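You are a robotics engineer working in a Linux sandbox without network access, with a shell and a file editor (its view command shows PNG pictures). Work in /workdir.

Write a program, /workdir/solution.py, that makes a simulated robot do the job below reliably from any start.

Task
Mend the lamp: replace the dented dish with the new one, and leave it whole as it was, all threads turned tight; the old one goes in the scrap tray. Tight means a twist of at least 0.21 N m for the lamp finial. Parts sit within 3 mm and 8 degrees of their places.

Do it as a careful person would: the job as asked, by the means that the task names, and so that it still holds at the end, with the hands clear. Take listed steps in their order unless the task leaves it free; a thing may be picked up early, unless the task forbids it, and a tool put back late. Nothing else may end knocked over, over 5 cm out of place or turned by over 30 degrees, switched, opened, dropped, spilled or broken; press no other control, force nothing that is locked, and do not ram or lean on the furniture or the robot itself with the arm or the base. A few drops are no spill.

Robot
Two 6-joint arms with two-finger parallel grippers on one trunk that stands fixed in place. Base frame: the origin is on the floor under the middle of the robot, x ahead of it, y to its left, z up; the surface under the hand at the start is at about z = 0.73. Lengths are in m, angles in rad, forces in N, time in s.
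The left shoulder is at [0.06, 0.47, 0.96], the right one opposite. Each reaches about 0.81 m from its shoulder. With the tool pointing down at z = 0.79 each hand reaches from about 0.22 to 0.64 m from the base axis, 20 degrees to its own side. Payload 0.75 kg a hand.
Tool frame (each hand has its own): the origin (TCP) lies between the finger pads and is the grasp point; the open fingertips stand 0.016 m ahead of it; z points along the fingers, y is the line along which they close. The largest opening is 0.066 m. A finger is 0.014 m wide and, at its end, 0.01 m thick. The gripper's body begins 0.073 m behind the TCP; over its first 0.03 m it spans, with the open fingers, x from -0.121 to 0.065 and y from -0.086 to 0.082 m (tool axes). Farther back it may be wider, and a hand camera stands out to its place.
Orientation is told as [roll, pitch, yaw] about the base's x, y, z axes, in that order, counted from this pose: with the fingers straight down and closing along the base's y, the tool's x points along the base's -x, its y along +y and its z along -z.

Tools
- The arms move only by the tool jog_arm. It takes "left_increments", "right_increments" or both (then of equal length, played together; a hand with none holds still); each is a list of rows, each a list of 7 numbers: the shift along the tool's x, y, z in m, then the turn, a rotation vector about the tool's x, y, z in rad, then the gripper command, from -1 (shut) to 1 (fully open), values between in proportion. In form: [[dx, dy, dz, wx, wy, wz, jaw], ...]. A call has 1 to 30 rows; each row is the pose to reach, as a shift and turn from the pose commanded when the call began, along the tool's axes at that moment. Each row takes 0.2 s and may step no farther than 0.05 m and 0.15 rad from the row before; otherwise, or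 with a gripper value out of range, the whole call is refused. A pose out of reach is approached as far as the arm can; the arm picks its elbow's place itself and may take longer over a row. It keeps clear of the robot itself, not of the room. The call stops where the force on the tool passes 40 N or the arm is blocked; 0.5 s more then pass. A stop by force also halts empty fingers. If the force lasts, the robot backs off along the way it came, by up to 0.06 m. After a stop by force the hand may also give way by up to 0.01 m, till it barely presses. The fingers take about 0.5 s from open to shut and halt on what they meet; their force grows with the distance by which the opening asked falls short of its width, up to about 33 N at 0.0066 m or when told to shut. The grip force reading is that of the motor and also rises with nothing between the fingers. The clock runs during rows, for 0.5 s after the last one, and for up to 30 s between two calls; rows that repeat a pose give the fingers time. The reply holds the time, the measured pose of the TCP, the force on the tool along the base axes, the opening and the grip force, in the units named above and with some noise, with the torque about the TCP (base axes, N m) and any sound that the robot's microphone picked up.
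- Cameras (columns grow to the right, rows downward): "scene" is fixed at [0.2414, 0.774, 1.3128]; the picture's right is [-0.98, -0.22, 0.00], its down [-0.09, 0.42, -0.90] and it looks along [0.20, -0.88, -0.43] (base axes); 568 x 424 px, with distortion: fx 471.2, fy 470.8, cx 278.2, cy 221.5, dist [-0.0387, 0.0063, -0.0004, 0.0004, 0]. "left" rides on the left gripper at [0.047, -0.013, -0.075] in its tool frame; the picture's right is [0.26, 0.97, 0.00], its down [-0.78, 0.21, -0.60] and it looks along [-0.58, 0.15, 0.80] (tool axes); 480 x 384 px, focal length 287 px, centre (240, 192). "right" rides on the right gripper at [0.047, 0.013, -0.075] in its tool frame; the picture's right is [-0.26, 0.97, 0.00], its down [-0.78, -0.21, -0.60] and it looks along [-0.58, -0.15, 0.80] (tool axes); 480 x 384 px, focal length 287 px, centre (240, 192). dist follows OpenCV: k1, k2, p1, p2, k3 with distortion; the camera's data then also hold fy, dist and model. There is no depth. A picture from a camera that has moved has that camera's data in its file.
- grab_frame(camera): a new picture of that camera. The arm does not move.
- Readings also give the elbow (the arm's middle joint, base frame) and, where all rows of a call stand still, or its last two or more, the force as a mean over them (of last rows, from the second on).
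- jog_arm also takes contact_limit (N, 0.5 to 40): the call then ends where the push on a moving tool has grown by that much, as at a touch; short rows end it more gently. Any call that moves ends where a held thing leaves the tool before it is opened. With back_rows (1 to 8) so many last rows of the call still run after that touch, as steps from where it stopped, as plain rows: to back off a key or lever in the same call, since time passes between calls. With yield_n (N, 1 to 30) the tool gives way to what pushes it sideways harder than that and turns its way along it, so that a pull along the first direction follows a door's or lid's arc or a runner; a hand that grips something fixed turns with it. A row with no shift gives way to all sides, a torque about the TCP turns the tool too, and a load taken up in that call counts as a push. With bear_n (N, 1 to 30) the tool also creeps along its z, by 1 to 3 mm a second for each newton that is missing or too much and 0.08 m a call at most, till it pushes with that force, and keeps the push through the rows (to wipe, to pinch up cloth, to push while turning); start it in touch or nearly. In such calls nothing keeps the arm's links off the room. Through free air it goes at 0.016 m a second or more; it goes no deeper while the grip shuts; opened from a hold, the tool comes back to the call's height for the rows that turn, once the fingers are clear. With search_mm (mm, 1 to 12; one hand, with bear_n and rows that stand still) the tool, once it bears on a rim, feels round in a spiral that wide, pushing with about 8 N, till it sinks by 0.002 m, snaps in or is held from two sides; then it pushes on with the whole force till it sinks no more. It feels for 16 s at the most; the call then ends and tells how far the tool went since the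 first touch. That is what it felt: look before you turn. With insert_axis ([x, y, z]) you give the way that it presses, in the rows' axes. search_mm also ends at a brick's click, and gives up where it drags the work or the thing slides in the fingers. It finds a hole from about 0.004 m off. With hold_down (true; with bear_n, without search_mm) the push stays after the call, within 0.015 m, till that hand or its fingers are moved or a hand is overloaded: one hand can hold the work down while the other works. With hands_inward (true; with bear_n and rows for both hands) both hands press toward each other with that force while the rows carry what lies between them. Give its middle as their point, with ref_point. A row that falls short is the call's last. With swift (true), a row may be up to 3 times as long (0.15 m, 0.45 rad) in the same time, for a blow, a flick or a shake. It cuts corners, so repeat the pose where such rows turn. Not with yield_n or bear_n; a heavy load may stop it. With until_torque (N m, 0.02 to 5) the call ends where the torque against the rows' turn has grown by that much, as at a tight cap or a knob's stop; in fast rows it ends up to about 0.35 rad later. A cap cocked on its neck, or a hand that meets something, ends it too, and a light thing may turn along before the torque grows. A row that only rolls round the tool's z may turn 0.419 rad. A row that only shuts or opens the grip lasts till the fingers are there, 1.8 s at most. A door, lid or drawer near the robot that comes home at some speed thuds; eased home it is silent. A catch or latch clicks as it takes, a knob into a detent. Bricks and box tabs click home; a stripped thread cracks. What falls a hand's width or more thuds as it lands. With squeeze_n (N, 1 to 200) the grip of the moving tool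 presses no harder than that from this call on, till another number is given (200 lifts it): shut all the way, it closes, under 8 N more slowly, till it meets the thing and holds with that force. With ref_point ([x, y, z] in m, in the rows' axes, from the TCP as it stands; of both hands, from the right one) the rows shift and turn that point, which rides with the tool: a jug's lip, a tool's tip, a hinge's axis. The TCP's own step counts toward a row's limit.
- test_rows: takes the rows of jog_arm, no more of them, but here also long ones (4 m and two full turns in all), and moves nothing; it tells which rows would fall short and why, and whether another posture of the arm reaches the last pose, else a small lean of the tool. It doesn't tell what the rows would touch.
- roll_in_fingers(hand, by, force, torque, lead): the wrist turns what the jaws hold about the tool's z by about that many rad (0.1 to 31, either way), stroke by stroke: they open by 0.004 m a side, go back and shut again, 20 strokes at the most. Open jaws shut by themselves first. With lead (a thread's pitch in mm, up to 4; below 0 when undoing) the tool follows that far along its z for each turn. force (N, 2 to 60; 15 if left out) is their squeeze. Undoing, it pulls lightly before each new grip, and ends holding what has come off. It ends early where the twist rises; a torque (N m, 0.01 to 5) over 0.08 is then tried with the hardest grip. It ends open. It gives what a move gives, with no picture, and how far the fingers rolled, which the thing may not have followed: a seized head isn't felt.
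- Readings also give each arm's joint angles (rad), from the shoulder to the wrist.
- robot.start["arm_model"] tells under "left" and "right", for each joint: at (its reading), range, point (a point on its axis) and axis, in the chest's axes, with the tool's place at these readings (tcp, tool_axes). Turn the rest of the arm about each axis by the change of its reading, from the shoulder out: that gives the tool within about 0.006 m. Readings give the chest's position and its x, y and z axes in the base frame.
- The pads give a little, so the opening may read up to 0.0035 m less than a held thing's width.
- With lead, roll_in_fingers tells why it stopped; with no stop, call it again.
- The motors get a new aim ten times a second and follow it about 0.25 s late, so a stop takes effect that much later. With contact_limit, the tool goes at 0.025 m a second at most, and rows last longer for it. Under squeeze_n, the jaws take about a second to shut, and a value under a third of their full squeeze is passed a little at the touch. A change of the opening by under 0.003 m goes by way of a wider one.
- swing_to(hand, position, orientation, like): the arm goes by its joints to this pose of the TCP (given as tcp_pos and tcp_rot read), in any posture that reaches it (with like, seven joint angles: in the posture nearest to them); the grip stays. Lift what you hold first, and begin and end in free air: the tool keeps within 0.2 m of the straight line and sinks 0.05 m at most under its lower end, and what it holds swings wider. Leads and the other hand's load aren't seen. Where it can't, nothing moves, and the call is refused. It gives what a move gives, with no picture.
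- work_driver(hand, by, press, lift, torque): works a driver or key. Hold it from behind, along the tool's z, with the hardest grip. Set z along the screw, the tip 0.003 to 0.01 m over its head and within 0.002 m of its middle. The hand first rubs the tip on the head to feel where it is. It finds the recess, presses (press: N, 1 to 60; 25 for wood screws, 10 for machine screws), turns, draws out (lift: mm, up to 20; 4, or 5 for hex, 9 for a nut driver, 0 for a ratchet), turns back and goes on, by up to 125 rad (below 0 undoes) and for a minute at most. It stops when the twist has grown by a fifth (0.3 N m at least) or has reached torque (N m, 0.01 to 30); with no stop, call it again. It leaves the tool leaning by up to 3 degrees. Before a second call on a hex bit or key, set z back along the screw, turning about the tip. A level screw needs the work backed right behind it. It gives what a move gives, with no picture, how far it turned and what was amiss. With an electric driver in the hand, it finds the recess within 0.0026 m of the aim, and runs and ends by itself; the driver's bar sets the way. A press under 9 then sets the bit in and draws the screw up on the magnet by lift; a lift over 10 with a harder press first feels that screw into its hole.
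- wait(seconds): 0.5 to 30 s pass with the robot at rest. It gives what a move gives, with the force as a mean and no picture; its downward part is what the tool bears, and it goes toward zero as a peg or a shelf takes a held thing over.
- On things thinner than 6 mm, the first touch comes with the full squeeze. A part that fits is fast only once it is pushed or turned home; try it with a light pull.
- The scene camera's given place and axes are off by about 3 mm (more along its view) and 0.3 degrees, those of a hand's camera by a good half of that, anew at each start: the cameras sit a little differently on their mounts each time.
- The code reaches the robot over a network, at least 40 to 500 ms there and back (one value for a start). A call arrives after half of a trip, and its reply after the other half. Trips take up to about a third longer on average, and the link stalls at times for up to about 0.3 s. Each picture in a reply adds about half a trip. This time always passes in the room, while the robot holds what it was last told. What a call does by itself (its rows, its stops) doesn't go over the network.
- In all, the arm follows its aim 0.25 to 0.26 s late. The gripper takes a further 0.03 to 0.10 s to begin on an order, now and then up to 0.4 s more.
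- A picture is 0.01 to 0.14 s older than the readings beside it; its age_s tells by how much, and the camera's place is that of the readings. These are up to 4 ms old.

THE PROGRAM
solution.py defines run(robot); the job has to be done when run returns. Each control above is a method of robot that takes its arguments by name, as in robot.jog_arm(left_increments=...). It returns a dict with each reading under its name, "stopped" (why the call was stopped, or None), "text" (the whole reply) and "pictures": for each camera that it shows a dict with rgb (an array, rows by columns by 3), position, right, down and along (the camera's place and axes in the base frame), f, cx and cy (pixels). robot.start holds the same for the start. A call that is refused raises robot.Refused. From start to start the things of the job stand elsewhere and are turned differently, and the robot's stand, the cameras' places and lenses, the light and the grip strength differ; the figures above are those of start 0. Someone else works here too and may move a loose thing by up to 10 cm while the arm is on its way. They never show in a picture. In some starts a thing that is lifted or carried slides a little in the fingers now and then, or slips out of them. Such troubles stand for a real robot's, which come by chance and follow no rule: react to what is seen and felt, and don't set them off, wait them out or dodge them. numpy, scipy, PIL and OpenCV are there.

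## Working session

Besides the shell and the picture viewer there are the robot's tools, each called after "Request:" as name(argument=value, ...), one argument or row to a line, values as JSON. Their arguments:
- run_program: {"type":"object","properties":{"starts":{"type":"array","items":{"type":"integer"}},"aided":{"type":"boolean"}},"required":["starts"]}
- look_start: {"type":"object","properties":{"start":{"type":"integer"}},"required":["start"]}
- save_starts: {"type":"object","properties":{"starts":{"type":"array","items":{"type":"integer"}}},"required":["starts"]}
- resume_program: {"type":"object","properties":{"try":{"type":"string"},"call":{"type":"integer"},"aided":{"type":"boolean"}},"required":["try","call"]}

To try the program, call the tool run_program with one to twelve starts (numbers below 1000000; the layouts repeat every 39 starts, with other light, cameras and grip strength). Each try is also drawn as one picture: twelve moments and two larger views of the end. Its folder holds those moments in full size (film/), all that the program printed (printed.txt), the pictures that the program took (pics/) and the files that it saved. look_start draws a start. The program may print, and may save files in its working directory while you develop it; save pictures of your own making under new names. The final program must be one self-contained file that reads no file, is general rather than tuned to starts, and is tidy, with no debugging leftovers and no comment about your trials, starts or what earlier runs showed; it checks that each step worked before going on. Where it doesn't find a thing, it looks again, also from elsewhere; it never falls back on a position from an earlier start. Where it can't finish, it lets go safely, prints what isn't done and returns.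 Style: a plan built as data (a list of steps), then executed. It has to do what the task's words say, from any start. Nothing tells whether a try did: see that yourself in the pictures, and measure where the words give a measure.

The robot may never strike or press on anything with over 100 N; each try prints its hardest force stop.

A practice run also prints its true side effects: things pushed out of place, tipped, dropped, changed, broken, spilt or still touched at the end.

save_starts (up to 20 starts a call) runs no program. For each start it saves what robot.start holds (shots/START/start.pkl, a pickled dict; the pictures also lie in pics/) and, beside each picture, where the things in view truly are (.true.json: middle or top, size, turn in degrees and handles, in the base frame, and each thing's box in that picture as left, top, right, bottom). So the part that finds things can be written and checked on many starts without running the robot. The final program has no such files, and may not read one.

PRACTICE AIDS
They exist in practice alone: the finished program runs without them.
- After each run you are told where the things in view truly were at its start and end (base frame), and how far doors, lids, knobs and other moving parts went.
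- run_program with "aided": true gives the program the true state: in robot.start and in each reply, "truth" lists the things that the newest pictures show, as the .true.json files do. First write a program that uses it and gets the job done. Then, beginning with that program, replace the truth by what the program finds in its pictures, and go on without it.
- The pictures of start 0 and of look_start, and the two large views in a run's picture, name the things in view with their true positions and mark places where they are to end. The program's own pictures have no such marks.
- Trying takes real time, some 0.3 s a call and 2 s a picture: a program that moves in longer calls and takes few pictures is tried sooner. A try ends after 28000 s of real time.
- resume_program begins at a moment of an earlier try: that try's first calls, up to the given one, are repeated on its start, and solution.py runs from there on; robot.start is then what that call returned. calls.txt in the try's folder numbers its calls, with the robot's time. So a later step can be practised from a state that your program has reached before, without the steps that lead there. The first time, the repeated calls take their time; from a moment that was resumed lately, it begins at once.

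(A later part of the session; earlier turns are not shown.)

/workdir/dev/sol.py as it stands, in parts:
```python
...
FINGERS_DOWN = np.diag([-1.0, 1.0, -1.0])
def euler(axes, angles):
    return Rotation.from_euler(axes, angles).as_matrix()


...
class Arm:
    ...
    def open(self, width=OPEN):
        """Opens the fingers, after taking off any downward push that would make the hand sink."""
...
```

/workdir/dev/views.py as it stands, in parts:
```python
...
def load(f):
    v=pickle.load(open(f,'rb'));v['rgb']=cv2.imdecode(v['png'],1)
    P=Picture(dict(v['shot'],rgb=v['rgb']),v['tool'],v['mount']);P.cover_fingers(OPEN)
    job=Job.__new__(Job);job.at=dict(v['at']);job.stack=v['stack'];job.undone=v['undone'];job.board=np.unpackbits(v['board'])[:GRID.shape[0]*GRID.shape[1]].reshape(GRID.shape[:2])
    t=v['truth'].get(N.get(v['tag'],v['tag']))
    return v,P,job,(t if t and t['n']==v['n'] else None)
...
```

```bash
cd /workdir; cat dev/log.py; python dev/log.py runs/032_start28 700 742 | cut -c1-220
```

```text
import sys,pickle; sys.path.insert(0,'/workdir/dev')
import numpy as np
np.set_printoptions(precision=1,suppress=True,linewidth=220)
LOG,FITS=pickle.load(open(sys.argv[1]+'/log.pkl','rb'))
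a,b=int(sys.argv[2]),int(sys.argv[3])
for n,k,kw,r in LOG:
    if not a<=n<=b: continue
    if k=='grab_frame': print(n,'pic');continue
    side='left' if 'left_increments' in kw else 'right' if 'right_increments' in kw else side
    rows=kw.get(side+'_increments')
    o={x:(np.round(y,2).tolist() if x=='insert_axis' else y) for x,y in kw.items() if 'incr' not in x and x!='insert_axis'}
    last=np.array(rows[-1]) if rows else np.zeros(7)
    print(n,'%.0f'%r['time_s'],side[0],len(rows or []),'d',last[:3]*1000,'w%.2f,%.2f,%.2f'%tuple(last[3:6]),'| p',np.array(r[side+'_tcp_pos'])*1000,'rot',np.degrees(r[side+'_tcp_rot']),'F',np.array(r[side+'_wrist_force']),'Tz %.2f'%r[side+'_wrist_torque'][2],'w %.1f'%(1000*r[side+'_width']),o or '',(r['stopped'] or '')[:50])
700 1513 r 5 d [ 1.   0.3 -2.4] w-0.00,0.00,-0.00 | p [491.6 -56.6 956.2] rot [ -3.  -18.2  91. ] F [-3.8 -2.  -4.1] Tz 0.00 w 65.7  
701 1515 r 5 d [-1.7 -0.8 -2. ] w0.00,-0.01,0.00 | p [494.1 -54.4 961.7] rot [ -3.7 -19.   90.8] F [4.  3.6 0.4] Tz -0.08 w 65.7  
702 1516 r 5 d [2.1 2.  2.4] w-0.01,0.01,-0.00 | p [490.7 -57.  959.3] rot [ -3.1 -18.4  91.3] F [-8.6 -6.9 -4. ] Tz -0.04 w 65.7  
703 1518 r 5 d [-1.1 -1.6  1.1] w0.01,-0.00,0.01 | p [492.6 -55.5 959.6] rot [ -3.3 -18.7  90.9] F [-8.4 -6.6 -4.5] Tz -0.05 w 65.7  
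704 1520 r 1 d [0. 0. 0.] w0.00,0.00,0.00 | p [492.3 -53.5 960.7] rot [ -3.6 -19.   91.2] F [2.4 3.6 1.3] Tz -0.01 w 27.9 {'squeeze_n': 20} 
705 1528 r 21 d [0.1 1.9 6.3] w0.57,0.02,1.50 | p [490.5 -48.1 964.1] rot [ -2.4 -24.9  11.7] F [5.4 9.3 7.1] Tz -0.22 w 27.8 {'until_torque': 0.12, 'bear_n': 3} stopped in row 19 (right hand): the torque grew by
706 1529 r 1 d [-1.3 -0.1 -2.8] w0.00,0.00,0.00 | p [490.5 -48.1 964.2] rot [ -2.4 -24.9  11.8] F [5.  7.5 4.7] Tz -0.05 w 27.8  
707 1530 r 1 d [0. 0. 0.] w0.00,0.00,0.00 | p [490.4 -48.1 964.1] rot [ -2.5 -24.9  12.1] F [6.4 8.9 1.2] Tz -0.06 w 66.0  
708 1532 r 10 d [ -3.4  -3.2 -76.3] w-0.00,0.00,-0.00 | p [ 462.5  -54.  1032.4] rot [ -2.7 -24.4  12.6] F [7.5 9.7 2.7] Tz -0.03 w 66.0  
709 1536 r 13 d [  0.9 -21.9   4.5] w-0.21,-0.02,-0.53 | p [ 467.1  -77.6 1029.8] rot [ -4.3 -23.6  45.6] F [-5.  -5.3 -4.9] Tz -0.01 w 66.0  
710 pic
711 1540 r 10 d [-4.5  7.2 75. ] w-0.01,-0.01,0.00 | p [491.6 -50.4 965.6] rot [ -3.6 -24.5  45.5] F [8.2 6.7 2.9] Tz -0.03 w 66.0  
712 pic
713 1542 r 5 d [3.5 0.8 2.2] w0.00,0.01,-0.00 | p [489.5 -51.6 961.9] rot [ -4.  -23.9  45.7] F [ 2.3  2.7 -0.2] Tz 0.03 w 66.0  
714 1544 r 8 d [ 1.5 -2.   5.7] w-0.24,0.01,-0.55 | p [490.3 -53.6 961.4] rot [ -3.4 -21.9  79.7] F [-10.7  -9.   -3.3] Tz -0.05 w 66.0  
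715 pic
716 1547 r 5 d [-0.3 -1.3 -3.8] w0.01,-0.01,-0.01 | p [491.4 -54.9 958.5] rot [ -3.7 -21.6  80.1] F [-0.8 -0.7 -1.2] Tz 0.02 w 66.0  
717 1548 r 5 d [ 0.7 -0.2 -0.8] w0.00,-0.00,0.00 | p [491.9 -54.3 958.6] rot [ -3.7 -22.1  80. ] F [ 4.4  3.2 -0.9] Tz -0.01 w 66.0  
718 1550 r 5 d [ 1.4  0.2 -1. ] w-0.00,0.01,-0.00 | p [491.9 -55.6 957.3] rot [ -3.9 -21.7  80.1] F [7.2 5.9 1.1] Tz 0.04 w 66.0  
719 1551 r 1 d [0. 0. 0.] w0.00,0.00,0.00 | p [491.4 -55.3 957.4] rot [ -3.9 -21.8  80.1] F [2.  1.6 0.6] Tz -0.08 w 27.8 {'squeeze_n': 60} 
720 1552 r 3 d [0. 0. 0.] w0.00,0.00,0.00 | p [491.7 -54.9 957. ] rot [ -4.1 -22.4  80. ] F [6.6 3.9 9.7] Tz 0.18 w 27.8 {'bear_n': 8} 
721 1553 r 1 d [-0.   0.2 -0. ] w0.03,0.00,0.07 | p [489.2 -52.1 957.6] rot [ -4.2 -22.6  76.6] F [6.  4.1 8.6] Tz 0.26 w 27.8 {'bear_n': 8} 
722 1554 r 1 d [-0.2  0.1  0.1] w0.03,0.00,0.07 | p [488.5 -51.1 958. ] rot [ -4.6 -23.   72.5] F [5.5 4.1 9. ] Tz 0.25 w 28.0 {'bear_n': 8} 
723 1555 r 1 d [-0.3  0.   0.1] w0.03,0.00,0.07 | p [487.8 -48.7 958.3] rot [ -4.6 -23.6  68.2] F [ 5.4  5.  10.2] Tz 0.29 w 28.0 {'bear_n': 8} 
724 1556 r 1 d [-0.4 -0.1  0.2] w0.03,0.00,0.07 | p [487.5 -48.1 958.6] rot [ -5.  -24.   64.1] F [5.1 6.5 9.5] Tz 0.23 w 28.0 {'bear_n': 8} 
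725 1556 r 1 d [-0.4 -0.1  0.2] w0.03,0.00,0.07 | p [487.5 -46.7 959. ] rot [ -4.9 -24.2  59.7] F [ 2.6  5.  10.4] Tz 0.25 w 28.0 {'bear_n': 8} 
726 1557 r 1 d [-0.5 -0.2  0.2] w0.03,0.00,0.07 | p [487.7 -45.4 959.2] rot [ -5.  -24.9  55.3] F [ 3.6  5.6 11.5] Tz 0.26 w 27.8 {'bear_n': 8} 
727 1558 r 1 d [-0.5 -0.2  0.3] w0.03,0.00,0.07 | p [487.4 -44.2 959.7] rot [ -5.4 -25.1  51.1] F [ 3.4  4.9 11. ] Tz 0.38 w 27.8 {'bear_n': 8} 
728 1559 r 1 d [-0.6 -0.3  0.3] w0.03,0.00,0.07 | p [487. -44. 960.] rot [ -5.2 -25.5  46.6] F [-1.4  0.1  8. ] Tz 0.25 w 28.0 {'bear_n': 8} 
729 1560 r 1 d [-0.7 -0.2  0.3] w0.03,0.00,0.07 | p [486.8 -43.8 960.1] rot [ -4.9 -25.8  42. ] F [-5.3 -3.7  7.6] Tz 0.27 w 28.2 {'bear_n': 8} 
730 1560 r 1 d [-0.7 -0.1  0.3] w0.03,0.00,0.07 | p [486.9 -42.7 960. ] rot [ -4.7 -26.2  37.5] F [-10.1  -7.8   7.9] Tz 0.34 w 28.2 {'bear_n': 8} 
731 1562 r 1 d [-0.8 -0.1  0.4] w0.03,0.00,0.07 | p [487.3 -41.6 960.1] rot [ -4.4 -26.8  32.4] F [-11.3  -9.1   8.9] Tz 0.23 w 28.2 {'bear_n': 8} 
732 1562 r 1 d [-0.8 -0.1  0.4] w0.03,0.00,0.07 | p [487.5 -40.4 960.1] rot [ -4.1 -27.3  27.6] F [-10.3  -9.3   9.1] Tz 0.27 w 27.8 {'bear_n': 8} 
733 1563 r 1 d [-0.9 -0.1  0.5] w0.03,0.00,0.07 | p [488.  -38.8 960.6] rot [ -3.7 -27.4  22.7] F [-10.5  -9.4  11.5] Tz 0.26 w 27.8 {'bear_n': 8} 
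734 1564 r 1 d [-1.  -0.1  0.5] w0.03,0.00,0.07 | p [488.  -38.3 960.8] rot [ -3.5 -27.6  18.4] F [-12.5  -9.1  10.7] Tz 0.31 w 27.8 {'bear_n': 8} 
735 1565 r 1 d [-1.  -0.   0.5] w0.03,0.00,0.07 | p [488.1 -36.6 961. ] rot [ -3.3 -27.7  14.2] F [-10.6  -8.6  10.6] Tz 0.31 w 27.8 {'bear_n': 8} 
736 1565 r 1 d [-3.1 -0.3 -5.8] w0.00,0.00,0.00 | p [488.  -36.6 961.1] rot [ -3.4 -27.6  13.4] F [-10.4  -8.2   4.9] Tz 0.23 w 27.8  
737 1566 r 1 d [0. 0. 0.] w0.00,0.00,0.00 | p [497.4 -47.5 961.5] rot [ -4.2 -27.3  12.2] F [-10.2 -11.    5.7] Tz 0.16 w 65.7  
738 1570 r 15 d [8.5 3.6 2.4] w-0.49,-0.02,-1.08 | p [490.9 -49.3 942.3] rot [ -4.4 -22.   79.7] F [-11.5  -9.1  -2.7] Tz -0.04 w 65.7  
739 pic
740 1572 l 1 d [0. 0. 0.] w0.00,0.00,0.00 | p [ 267.7  420.5 1119.3] rot [-2.4 -2.3  0.4] F [ 1.1 -0.1 -1. ] Tz 0.01 w 66.1  
741 1573 l 1 d [0. 0. 0.] w0.00,0.00,0.00 | p [ 267.7  420.5 1119.3] rot [-2.4 -2.3  0.4] F [ 0.4 -0.7  0.8] Tz 0.00 w 66.1  
742 1573 r 1 d [0. 0. 0.] w0.00,0.00,0.00 | p [491.1 -48.9 942.6] rot [ -4.4 -22.1  79.6] F [-10.   -7.8  -1.3] Tz -0.04 w 65.7  
```

View /workdir/runs/032_start28/film.png

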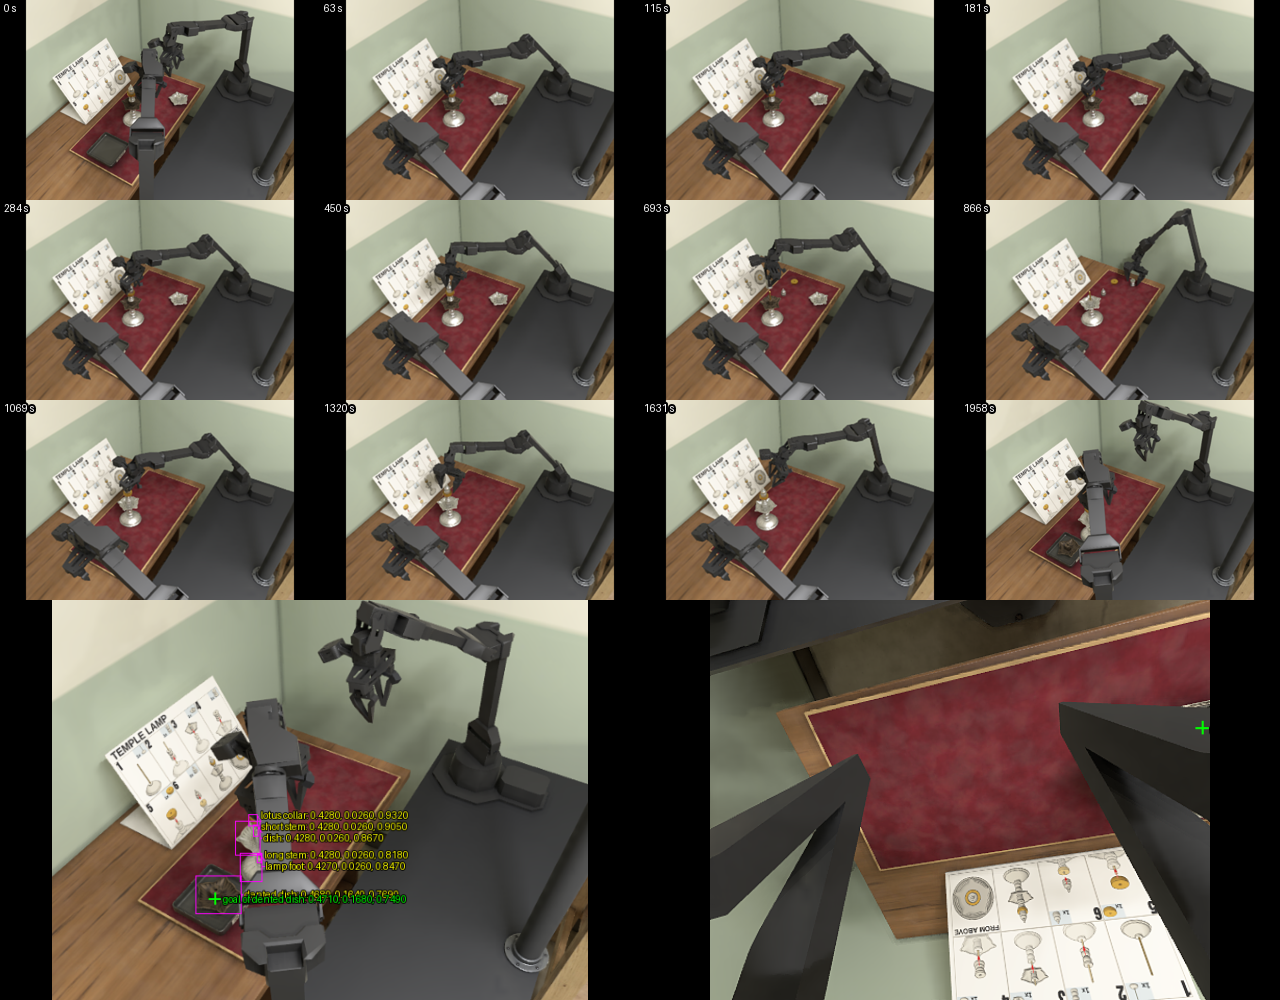

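```bash
cd /workdir; cat > dev/tight.py <<'EOF'
"""tighten phase: twist readings and true yaws"""
import sys,pickle,re; sys.path.insert(0,'/workdir/dev')
import numpy as np
from sol import euler,FINGERS_DOWN
np.set_printoptions(precision=1,suppress=True,linewidth=220)
for d in sys.argv[1:]:
    LOG,FITS=pickle.load(open(d+'/log.pkl','rb'))
    a=[int(l.split()[0]) for l in open(d+'/dev.txt') if '===== tighten' in l]
    if not a: continue
    print('==',d);tw=[];tz=[];last=None;p0=None
    for n,k,kw,r in LOG:
        if n<a[0]-12: continue
        if k=='grab_frame':
            T={t['name']:t for t in r.get('truth',[]) if 'centre' in t}
            if tw: print('    lean %.2f press'%lean,press,'tw',' '.join('%2d'%(100*x) for x in tw),'| Tz',' '.join('%2d'%(100*x) for x in tz),'drift',(p1-p0)*1000);tw=[];tz=[];p0=None
            if 'lamp foot' in T and 'lamp finial' in T:
                f=T['lamp foot'];s='foot %s yaw %4d finial-foot %4d dish-foot %s'%(f['centre'][:2],f['yaw'],(T['lamp finial']['yaw']-f['yaw']+180)%360-180,(T['dish']['yaw']-f['yaw']+36)%72-36 if 'dish' in T else '')
                if s!=last: print(n,s)
                last=s
            continue
        side='left' if 'left_increments' in kw else 'right'
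        rows=kw[side+'_increments']
        if n>a[0] and len(rows)==1 and 'bear_n' in kw and abs(rows[0][5])>.03:
            z=(euler('xyz',r[side+'_tcp_rot'])@FINGERS_DOWN)[:,2];t=np.array(r[side+'_wrist_torque']);tw.append(-t@z);tz.append(t[2]);press=kw['bear_n'];lean=np.arccos(-z[2])
            p1=np.array(r[side+'_tcp_pos']);p0=prev if p0 is None else p0
        prev=np.array(r[side+'_tcp_pos'])
EOF
python dev/tight.py runs/032_start{28,16,22,25,11,31,5,12,2}
```

```text
== runs/032_start28
698 foot [0.493, -0.055] yaw -102 finial-foot   37 dish-foot 0.0
710 foot [0.494, -0.055] yaw -101 finial-foot  -37 dish-foot -1.0
    lean 0.49 press 8 tw  5  4  8  6 17 10 19 18 16 16  8  6  0  4  7 | Tz 26 25 28 23 25 26 38 25 27 34 23 27 26 31 31 drift [-3.6 18.3  4. ]
739 foot [0.494, -0.042] yaw -116 finial-foot  -72 dish-foot 0.0
    lean 0.53 press 8 tw  6  8 17 23 22 15 20 11 10  4  8 10 10  5  9 | Tz 17 24 31 44 42 30 39 34 38 28 32 30 34 35 31 drift [-2.9 18.6  3.6]
777 foot [0.495, -0.03] yaw -130 finial-foot  -94 dish-foot -1.0
    lean 0.61 press 8 tw 15 16 16 14 13  3 15 14 10 10  6  3  7  3  0 | Tz 38 43 30 27 35 24 33 42 42 34 37 33 34 36 37 drift [-3.5 14.2  4.2]
818 foot [0.495, -0.025] yaw -142 finial-foot -109 dish-foot -1.0
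    lean 0.62 press 12 tw -4  3  9 10 14 14  3  0  7  6  5  7  1 -2  9 | Tz 18 11 28 28 33 34 16 28 36 38 43 47 42 46 46 drift [-5.7 28.   3.2]
845 foot [0.454, -0.008] yaw -124 finial-foot -125 dish-foot -1.0
852 foot [0.448, -0.017] yaw -112 finial-foot -125 dish-foot -1.0
    lean 0.42 press 8 tw 21 20 12 16 21 17 20 24 19 | Tz 30 33 26 28 41 35 42 45 36 drift [-4.3  6.   1.6]
884 foot [0.448, -0.014] yaw -117 finial-foot -138 dish-foot -2.0
    lean 0.44 press 8 tw  9 23 18 19 32 16 10 14 17 25 21 19 22 | Tz 21 33 31 34 46 28 32 41 45 57 55 50 51 drift [-5.4 12.3  2.3]
907 foot [0.446, -0.004] yaw -133 finial-foot -138 dish-foot -2.0
    lean 0.45 press 12 tw  6 13 18 20 22 13 19 11 21 17 30 28 | Tz 18 24 32 38 36 24 36 21 49 47 67 67 drift [-5.6 16.8  0.5]
932 foot [0.444, 0.009] yaw -152 finial-foot -139 dish-foot -2.0
    lean 0.57 press 8 tw  1 11 15 24 22 17  5  6 10 23 11 16  6 10  9 | Tz 21 28 31 40 41 28 20 38 35 47 41 48 46 49 50 drift [-6.6 20.8  3.4]
974 foot [0.425, 0.027] yaw -151 finial-foot -139 dish-foot -2.0
    lean 0.27 press 8 tw 21 22 28 35 30 27 | Tz 28 24 37 44 35 32 drift [ 3.3  0.4 -1.4]
1005 foot [0.425, 0.026] yaw -154 finial-foot -138 dish-foot -2.0
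    lean 0.27 press 8 tw 27 26 18 28 34 31 32 | Tz 35 31 22 33 39 35 36 drift [ 4.1 -0.5 -2.1]
1022 foot [0.427, 0.026] yaw -156 finial-foot -138 dish-foot -2.0
== runs/032_start16
642 foot [0.425, 0.014] yaw -100 finial-foot   22 dish-foot 2.0
654 foot [0.425, 0.014] yaw -100 finial-foot  -30 dish-foot 2.0
    lean 0.29 press 8 tw 12 27 22 29 32 39 35 | Tz 23 32 28 34 38 44 42 drift [ 5.6  1.3 -1.4]
678 foot [0.429, 0.015] yaw -105 finial-foot  -34 dish-foot 2.0
    lean 0.29 press 8 tw 31 35 31 30 25 29 | Tz 43 45 36 37 30 35 drift [ 4.7 -0.6 -1. ]
693 foot [0.43, 0.015] yaw -109 finial-foot  -36 dish-foot 2.0
702 foot [0.43, 0.015] yaw -109 finial-foot  -35 dish-foot 2.0
== runs/032_start22
740 foot [0.521, -0.106] yaw -138 finial-foot   14 dish-foot 0.0
    lean 0.35 press 8 tw 10 15 21 28 31 35 33 23 | Tz 19 25 28 31 36 42 37 30 drift [-0.2  3.3  0.9]
764 foot [0.522, -0.105] yaw -140 finial-foot   -5 dish-foot -1.0
    lean 0.34 press 8 tw 30 25 29 25 28 43 | Tz 39 30 36 33 33 48 drift [ 0.5  4.  -0.1]
779 foot [0.522, -0.105] yaw -144 finial-foot   -5 dish-foot 0.0
== runs/032_start25
674 foot [0.352, 0.009] yaw -104 finial-foot   81 dish-foot -1.0
687 foot [0.352, 0.009] yaw -104 finial-foot   -3 dish-foot -1.0
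    lean 0.17 press 8 tw 20 26 30 32 37 41 36 | Tz 24 30 34 34 40 45 39 drift [-1.1  3.7 -0.6]
710 foot [0.353, 0.01] yaw -108 finial-foot  -13 dish-foot -1.0
    lean 0.17 press 8 tw 24 33 27 27 20 30 39 | Tz 25 37 31 30 23 32 41 drift [-1.6  3.9 -1.3]
725 foot [0.354, 0.01] yaw -113 finial-foot  -14 dish-foot -1.0
== runs/032_start11
675 foot [0.456, 0.034] yaw -107 finial-foot  100 dish-foot 0.0
685 foot [0.456, 0.034] yaw -107 finial-foot   61 dish-foot 0.0
    lean 0.35 press 8 tw  9 10  4  6 10 13 18 21 27 26 33 27 | Tz 22 22 19 19 23 26 28 30 35 37 42 30 drift [ 7.6  2.4 -2.3]
709 foot [0.461, 0.033] yaw -114 finial-foot   26 dish-foot 0.0
    lean 0.36 press 8 tw 17 28 25 28 20 26 | Tz 32 40 33 38 28 35 drift [ 6.5  2.4 -1.9]
724 foot [0.465, 0.034] yaw -119 finial-foot   25 dish-foot 0.0
== runs/032_start31
764 foot [0.427, 0.037] yaw -102 finial-foot  141 dish-foot 2.0
777 foot [0.427, 0.037] yaw -102 finial-foot  119 dish-foot 2.0
    lean 0.23 press 8 tw 14 17 21 23 23 29 40 36 37 | Tz 20 20 24 27 28 35 41 41 40 drift [ 3.5 -0.6  1.3]
811 foot [0.428, 0.036] yaw -105 finial-foot   90 dish-foot 2.0
    lean 0.23 press 8 tw 10 19 22 31 27 22 29 19 34 | Tz 12 22 27 34 30 25 33 22 36 drift [ 6.5 -0.1 -0.9]
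830 foot [0.432, 0.037] yaw -110 finial-foot   88 dish-foot 1.0
== runs/032_start5
367 foot [0.337, -0.136] yaw -140 finial-foot   22 dish-foot 0.0
379 foot [0.338, -0.136] yaw -140 finial-foot   91 dish-foot -1.0
    lean 0.04 press 8 tw 19 32 32 34 31 33 26 | Tz 19 32 32 34 31 34 27 drift [ 0.1  2.8 -1.3]
402 foot [0.337, -0.136] yaw -141 finial-foot   87 dish-foot -1.0
    lean 0.04 press 8 tw 31 22 22 36 33 25 | Tz 31 23 22 36 33 25 drift [ 0.4  3.1 -0.8]
417 foot [0.337, -0.135] yaw -142 finial-foot   85 dish-foot -1.0
426 foot [0.337, -0.135] yaw -143 finial-foot   86 dish-foot 0.0
== runs/032_start12
371 foot [0.454, -0.108] yaw -140 finial-foot    6 dish-foot 1.0
383 foot [0.454, -0.108] yaw -140 finial-foot   76 dish-foot 1.0
    lean 0.02 press 8 tw 24 26 32 40 39 35 | Tz 25 26 32 40 40 35 drift [-1.   1.5 -0.4]
408 foot [0.453, -0.107] yaw -141 finial-foot   58 dish-foot 0.0
    lean 0.02 press 8 tw 28 31 30 29 38 42 | Tz 28 31 30 30 39 43 drift [-0.2  1.7 -1.5]
425 foot [0.453, -0.107] yaw -142 finial-foot   57 dish-foot 0.0
== runs/032_start2
350 foot [0.308, 0.105] yaw -101 finial-foot  -18 dish-foot 0.0
356 foot [0.308, 0.105] yaw -102 finial-foot   29 dish-foot 1.0
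365 foot [0.308, 0.105] yaw -102 finial-foot  100 dish-foot 1.0
    lean 0.03 press 8 tw 20 29 27 29 33 40 | Tz 21 30 28 30 34 41 drift [ 3.9 -0.4 -1.3]
384 foot [0.31, 0.105] yaw -106 finial-foot   95 dish-foot 0.0
    lean 0.02 press 8 tw 31 33 28 33 26 34 | Tz 32 34 28 34 27 35 drift [ 2.3 -0.9 -1.1]
399 foot [0.311, 0.105] yaw -107 finial-foot   94 dish-foot 0.0
```

```bash
cd /workdir; python dev/log.py runs/032_start0 152 160 | cut -c1-200; grep -n "seen r collar\|seen r finial\|>>" runs/032_start0/dev.txt | head -40 | cut -c1-150; echo; python dev/log.py runs/032_start10 100 108 | cut -c1-200; echo;  python dev/log.py runs/032_start3 111 118 | cut -c1-200; awk '$1>=116 && $1<=129' runs/032_start3/dev.txt | cut -c1-170
```

```text
152 395 r 5 d [ 1.8  0.8 -1. ] w-0.00,-0.00,-0.00 | p [ 411.9 -125.3  910.5] rot [-2.9  0.8 47.9] F [3.6 3.8 0.2] Tz -0.03 w 66.2  
153 397 r 5 d [-0.3 -0.8 -2.5] w0.00,-0.01,-0.00 | p [ 413.2 -125.6  912.5] rot [-3.3  0.4 47.9] F [ 2.5  1.6 -2.3] Tz 0.03 w 66.2  
154 400 r 1 d [0. 0. 0.] w0.00,0.00,0.00 | p [ 412.7 -125.   912.7] rot [-3.3  0.3 48. ] F [6.6 7.  0.9] Tz -0.01 w 29.3 {'squeeze_n': 20} 
155 403 r 15 d [  0.4  -4.7 -80.9] w-0.00,-0.00,-0.00 | p [ 411.7 -126.1  992.6] rot [-3.3  0.8 47.9] F [-2.1 -1.3 -4. ] Tz 0.03 w 29.3  
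156 pic
157 409 r 6 d [100.3 -56.4  48.1] w-0.00,-0.01,0.11 | p [ 389.  -239.   951.4] rot [-3.2  0.  41.5] F [6.5 5.3 0.9] Tz 0.03 w 65.9  
158 412 r 1 d [0 0 0] w0.00,0.00,0.00 | p [ 388.6 -238.9  950.3] rot [-2.8 -0.2 41.5] F [6.6 5.2 0.5] Tz -0.02 w 0.0  the held thing left the tool (injected)
159 413 l 1 d [0. 0. 0.] w0.00,0.00,0.00 | p [ 267.8  419.2 1118.5] rot [ 0.9 -2.8 -0.2] F [ 0.  -0.3 -0.4] Tz 0.00 w 66.0  
160 414 l 1 d [0. 0. 0.] w0.00,0.00,0.00 | p [ 267.8  419.2 1118.5] rot [ 0.9 -2.8 -0.2] F [-0.5 -0.7  0.2] Tz 0.04 w 66.0  
51: 91   226 >> park right
56: 93   231 >> recover
57: 98   242 >> review_top finial
58: 99   248 >> check_top right finial
62:100   248 >> find right finial
65:101   248  seen r finial [ 502.4 -253.3  761.3] err [-15.6  13.7  30.3] E [2.3 2.3 0. ]
66:101   248 >> inspect right finial
69:103   258  seen r finial [ 493.7 -256.7  760.5] err [-24.3  10.3  29.5] E [2.3 2.3 0. ]
70:103   258 >> stand_up finial
71:103   258 >> pick right finial
73:105   265  seen r finial [ 492.8 -257.3  759.2] err [-25.2   9.7  28.2] E [2.3 2.3 0. ]
75:108   271  seen r finial [ 493.7 -257.2  759.5] err [-24.3   9.8  28.5] E [2.3 2.3 0. ]
78:112   278 >> park right
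81:115   291 >> set_down right
82:120   303 >> inspect right finial
84:123   314  seen r finial [ 484.7 -294.8  746.7] err [0.7 1.2 1.7] E [2.5 1.7 0. ]
86:123   314 >> pick right collar
93:134   341 >> park right
98:135   347 >> recover
99:140   354 >> review_top collar
100:141   358 >> check_top right collar
104:142   358 >> find right collar
111:145   367  seen r collar [ 374.8 -195.4  744.2] err [ 8.8 10.6 -0.8] E [2.8 2.  0. ]
112:145   367 >> inspect right collar
115:147   378  seen r collar [ 360.  -206.1  742.2] err [-6.  -0.1 -2.8] E [2.4 1.4 0. ]
116:147   378 >> stand_up collar
117:147   378 >> stand_up finial
119:147   378 >> pick right short stem
126:156   403 >> park right
132:158   409 >> recover
133:163   420 >> review_top short stem
134:164   424 >> check_top right short stem
138:165   424 >> find right short stem
141:183   463 >> recover
142:187   468 >> review_top short stem
143:189   479 >> check_top right short stem
147:190   479 >> find right short stem
150:208   518 >> recover
151:212   523 >> review_top short stem
152:214   534 >> check_top right short stem

100 214 r 1 d [0. 0. 0.] w0.00,0.00,0.00 | p [401.3 -90.  963.9] rot [   1.7   -1.8 -109.4] F [ 0.  -1.2 -0.8] Tz 0.03 w 28.6 {'squeeze_n': 10} 
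101 217 r 15 d [0. 0. 0.] w0.00,0.00,-5.50 | p [397.2 -89.  964.8] rot [   2.5   -0.6 -154.4] F [-4.3 -3.7  0.4] Tz -0.03 w 28.6  
102 219 r 7 d [ -0.2   0.9 -21. ] w0.00,0.00,0.00 | p [398.7 -88.8 984.8] rot [   2.4   -0.4 -154.1] F [-1.8 -1.4 -2.9] Tz 0.00 w 28.6  
103 pic
104 221 r 1 d [0. 0. 0.] w0.00,0.00,0.00 | p [399.  -88.7 985.2] rot [   2.3   -0.4 -154.1] F [-4.4 -6.  -4.4] Tz 0.02 w 28.3 {'squeeze_n': 20} 
105 225 r 6 d [ 13.2  21.6 -25.5] w-0.01,-0.01,0.38 | p [ 419.3 -100.4 1022.5] rot [   2.1    0.9 -175.8] F [1.  0.2 3.4] Tz 0.01 w 66.2  
106 228 r 1 d [0 0 0] w0.00,0.00,0.00 | p [ 419.9 -100.5 1018.5] rot [   2.4    0.6 -176. ] F [-4.1 -5.4 -1.4] Tz -0.04 w 0.0  the held thing left the tool (injected)
107 229 l 1 d [0. 0. 0.] w0.00,0.00,0.00 | p [ 270.   419.4 1118.9] rot [ 0.8 -1.3 -0.3] F [ 0.8 -0.3 -1. ] Tz 0.01 w 66.3  
108 230 l 1 d [0. 0. 0.] w0.00,0.00,0.00 | p [ 270.   419.4 1118.9] rot [ 0.8 -1.3 -0.3] F [ 0.1 -0.8  0.1] Tz 0.00 w 66.3  

111 250 r 5 d [ 0.5  1.2 -0.4] w0.00,0.00,-0.00 | p [365.2 -99.9 942.5] rot [-3.7  0.2 47.9] F [ 3.   3.8 -0.8] Tz 0.02 w 65.8  
112 252 r 1 d [0. 0. 0.] w0.00,0.00,0.00 | p [ 364.9 -100.4  942.6] rot [-3.7  0.4 47.8] F [3.4 3.6 0.9] Tz 0.02 w 42.0 {'squeeze_n': 20} 
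113 255 r 11 d [  0.3  -2.9 -44.9] w-0.00,0.00,-0.00 | p [ 363.9 -101.9  984.2] rot [-3.8  0.9 48. ] F [ 0.3 -0.1 -1.2] Tz -0.05 w 42.0  
114 pic
115 260 r 5 d [101.2 -29.8  34.3] w0.01,-0.01,0.18 | p [ 320.8 -193.5  954.2] rot [-3.9 -0.6 38. ] F [7.6 7.3 0. ] Tz 0.01 w 66.0  
116 262 r 1 d [0 0 0] w0.00,0.00,0.00 | p [ 320.4 -194.4  954.3] rot [-4.  -0.7 37.8] F [4.9 6.9 0.4] Tz -0.05 w 0.0  the held thing left the tool (injected)
117 263 l 1 d [0. 0. 0.] w0.00,0.00,0.00 | p [ 269.3  418.4 1119.7] rot [2.9 1.5 0. ] F [ 0.3 -0.1  0.2] Tz 0.00 w 66.1  
118 264 l 1 d [0. 0. 0.] w0.00,0.00,0.00 | p [ 269.3  418.4 1119.7] rot [2.9 1.5 0. ] F [-0.2  0.   0.4] Tz 0.00 w 66.1  
116   260 STOP the held thing left the tool (injected)
116   260 PRINT Could not take off the collar: the collar slipped out of the fingers
116   260 ===== take off the collar
116   260 >> recover
121   268 >> review_top collar
122   273 >> check_top right collar
123   273   fit foot+foot+longs+dented+short 0.72 353 d [0.2 0.3 0.1] [-0.   0.3 -0.4] 0.7s
123   273   fit foot+foot+longs+dented+short+collar 0.46 326 d [1.1 1.1 0.1] [ 0.3 -0.1 -0.4] 0.5s
123   273  seen r lamp [366.5 -99.6 743.7] err [ 2.5  1.4 -1.8] E [2.6 2.2 0. ]
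123   273 >> find right collar
126   280   fit collar 0.67 41 d [ 4.1 -2.5 -1.8] [-0.2 -0.4 -0.1] 0.1s
126   280   fit collar 0.74 29 d [  4.   -2.4 -13.7] [ 1.  87.   1.2] 0.8s
126   280   fit collar 0.31 47 d [-23.6   7.5 -11.5] [ 1.   2.4 -0.5] 0.1s
126   280   fit collar 0.50 49 d [ 4.5 23.4 -7.2] [ 3.5 -3.9 47.9] 0.7s
126   280  seen r collar [ 311.2 -155.8  742.8] err [ 4.2  4.2 -2.2] E [2.9 2.6 0. ]
126   280 >> inspect right collar
128   288   fit collar 0.50 116 d [-4.   8.9 -4.1] [0.8 1.7 0.1] 0.5s
128   288   fit collar 0.62 83 d [-10.7   6.4 -12.2] [ 0.1  4.9 19.5] 1.8s
128   288  seen r collar [ 292.  -152.4  752.9] err [-15.    7.6   7.9] E [2.9 2.6 0. ]
128   288 >> stand_up collar
128   288 PRINT Could not take off the collar: there is no way to get at the collar
128   288 ===== take off the collar
128   288 >> recover
```

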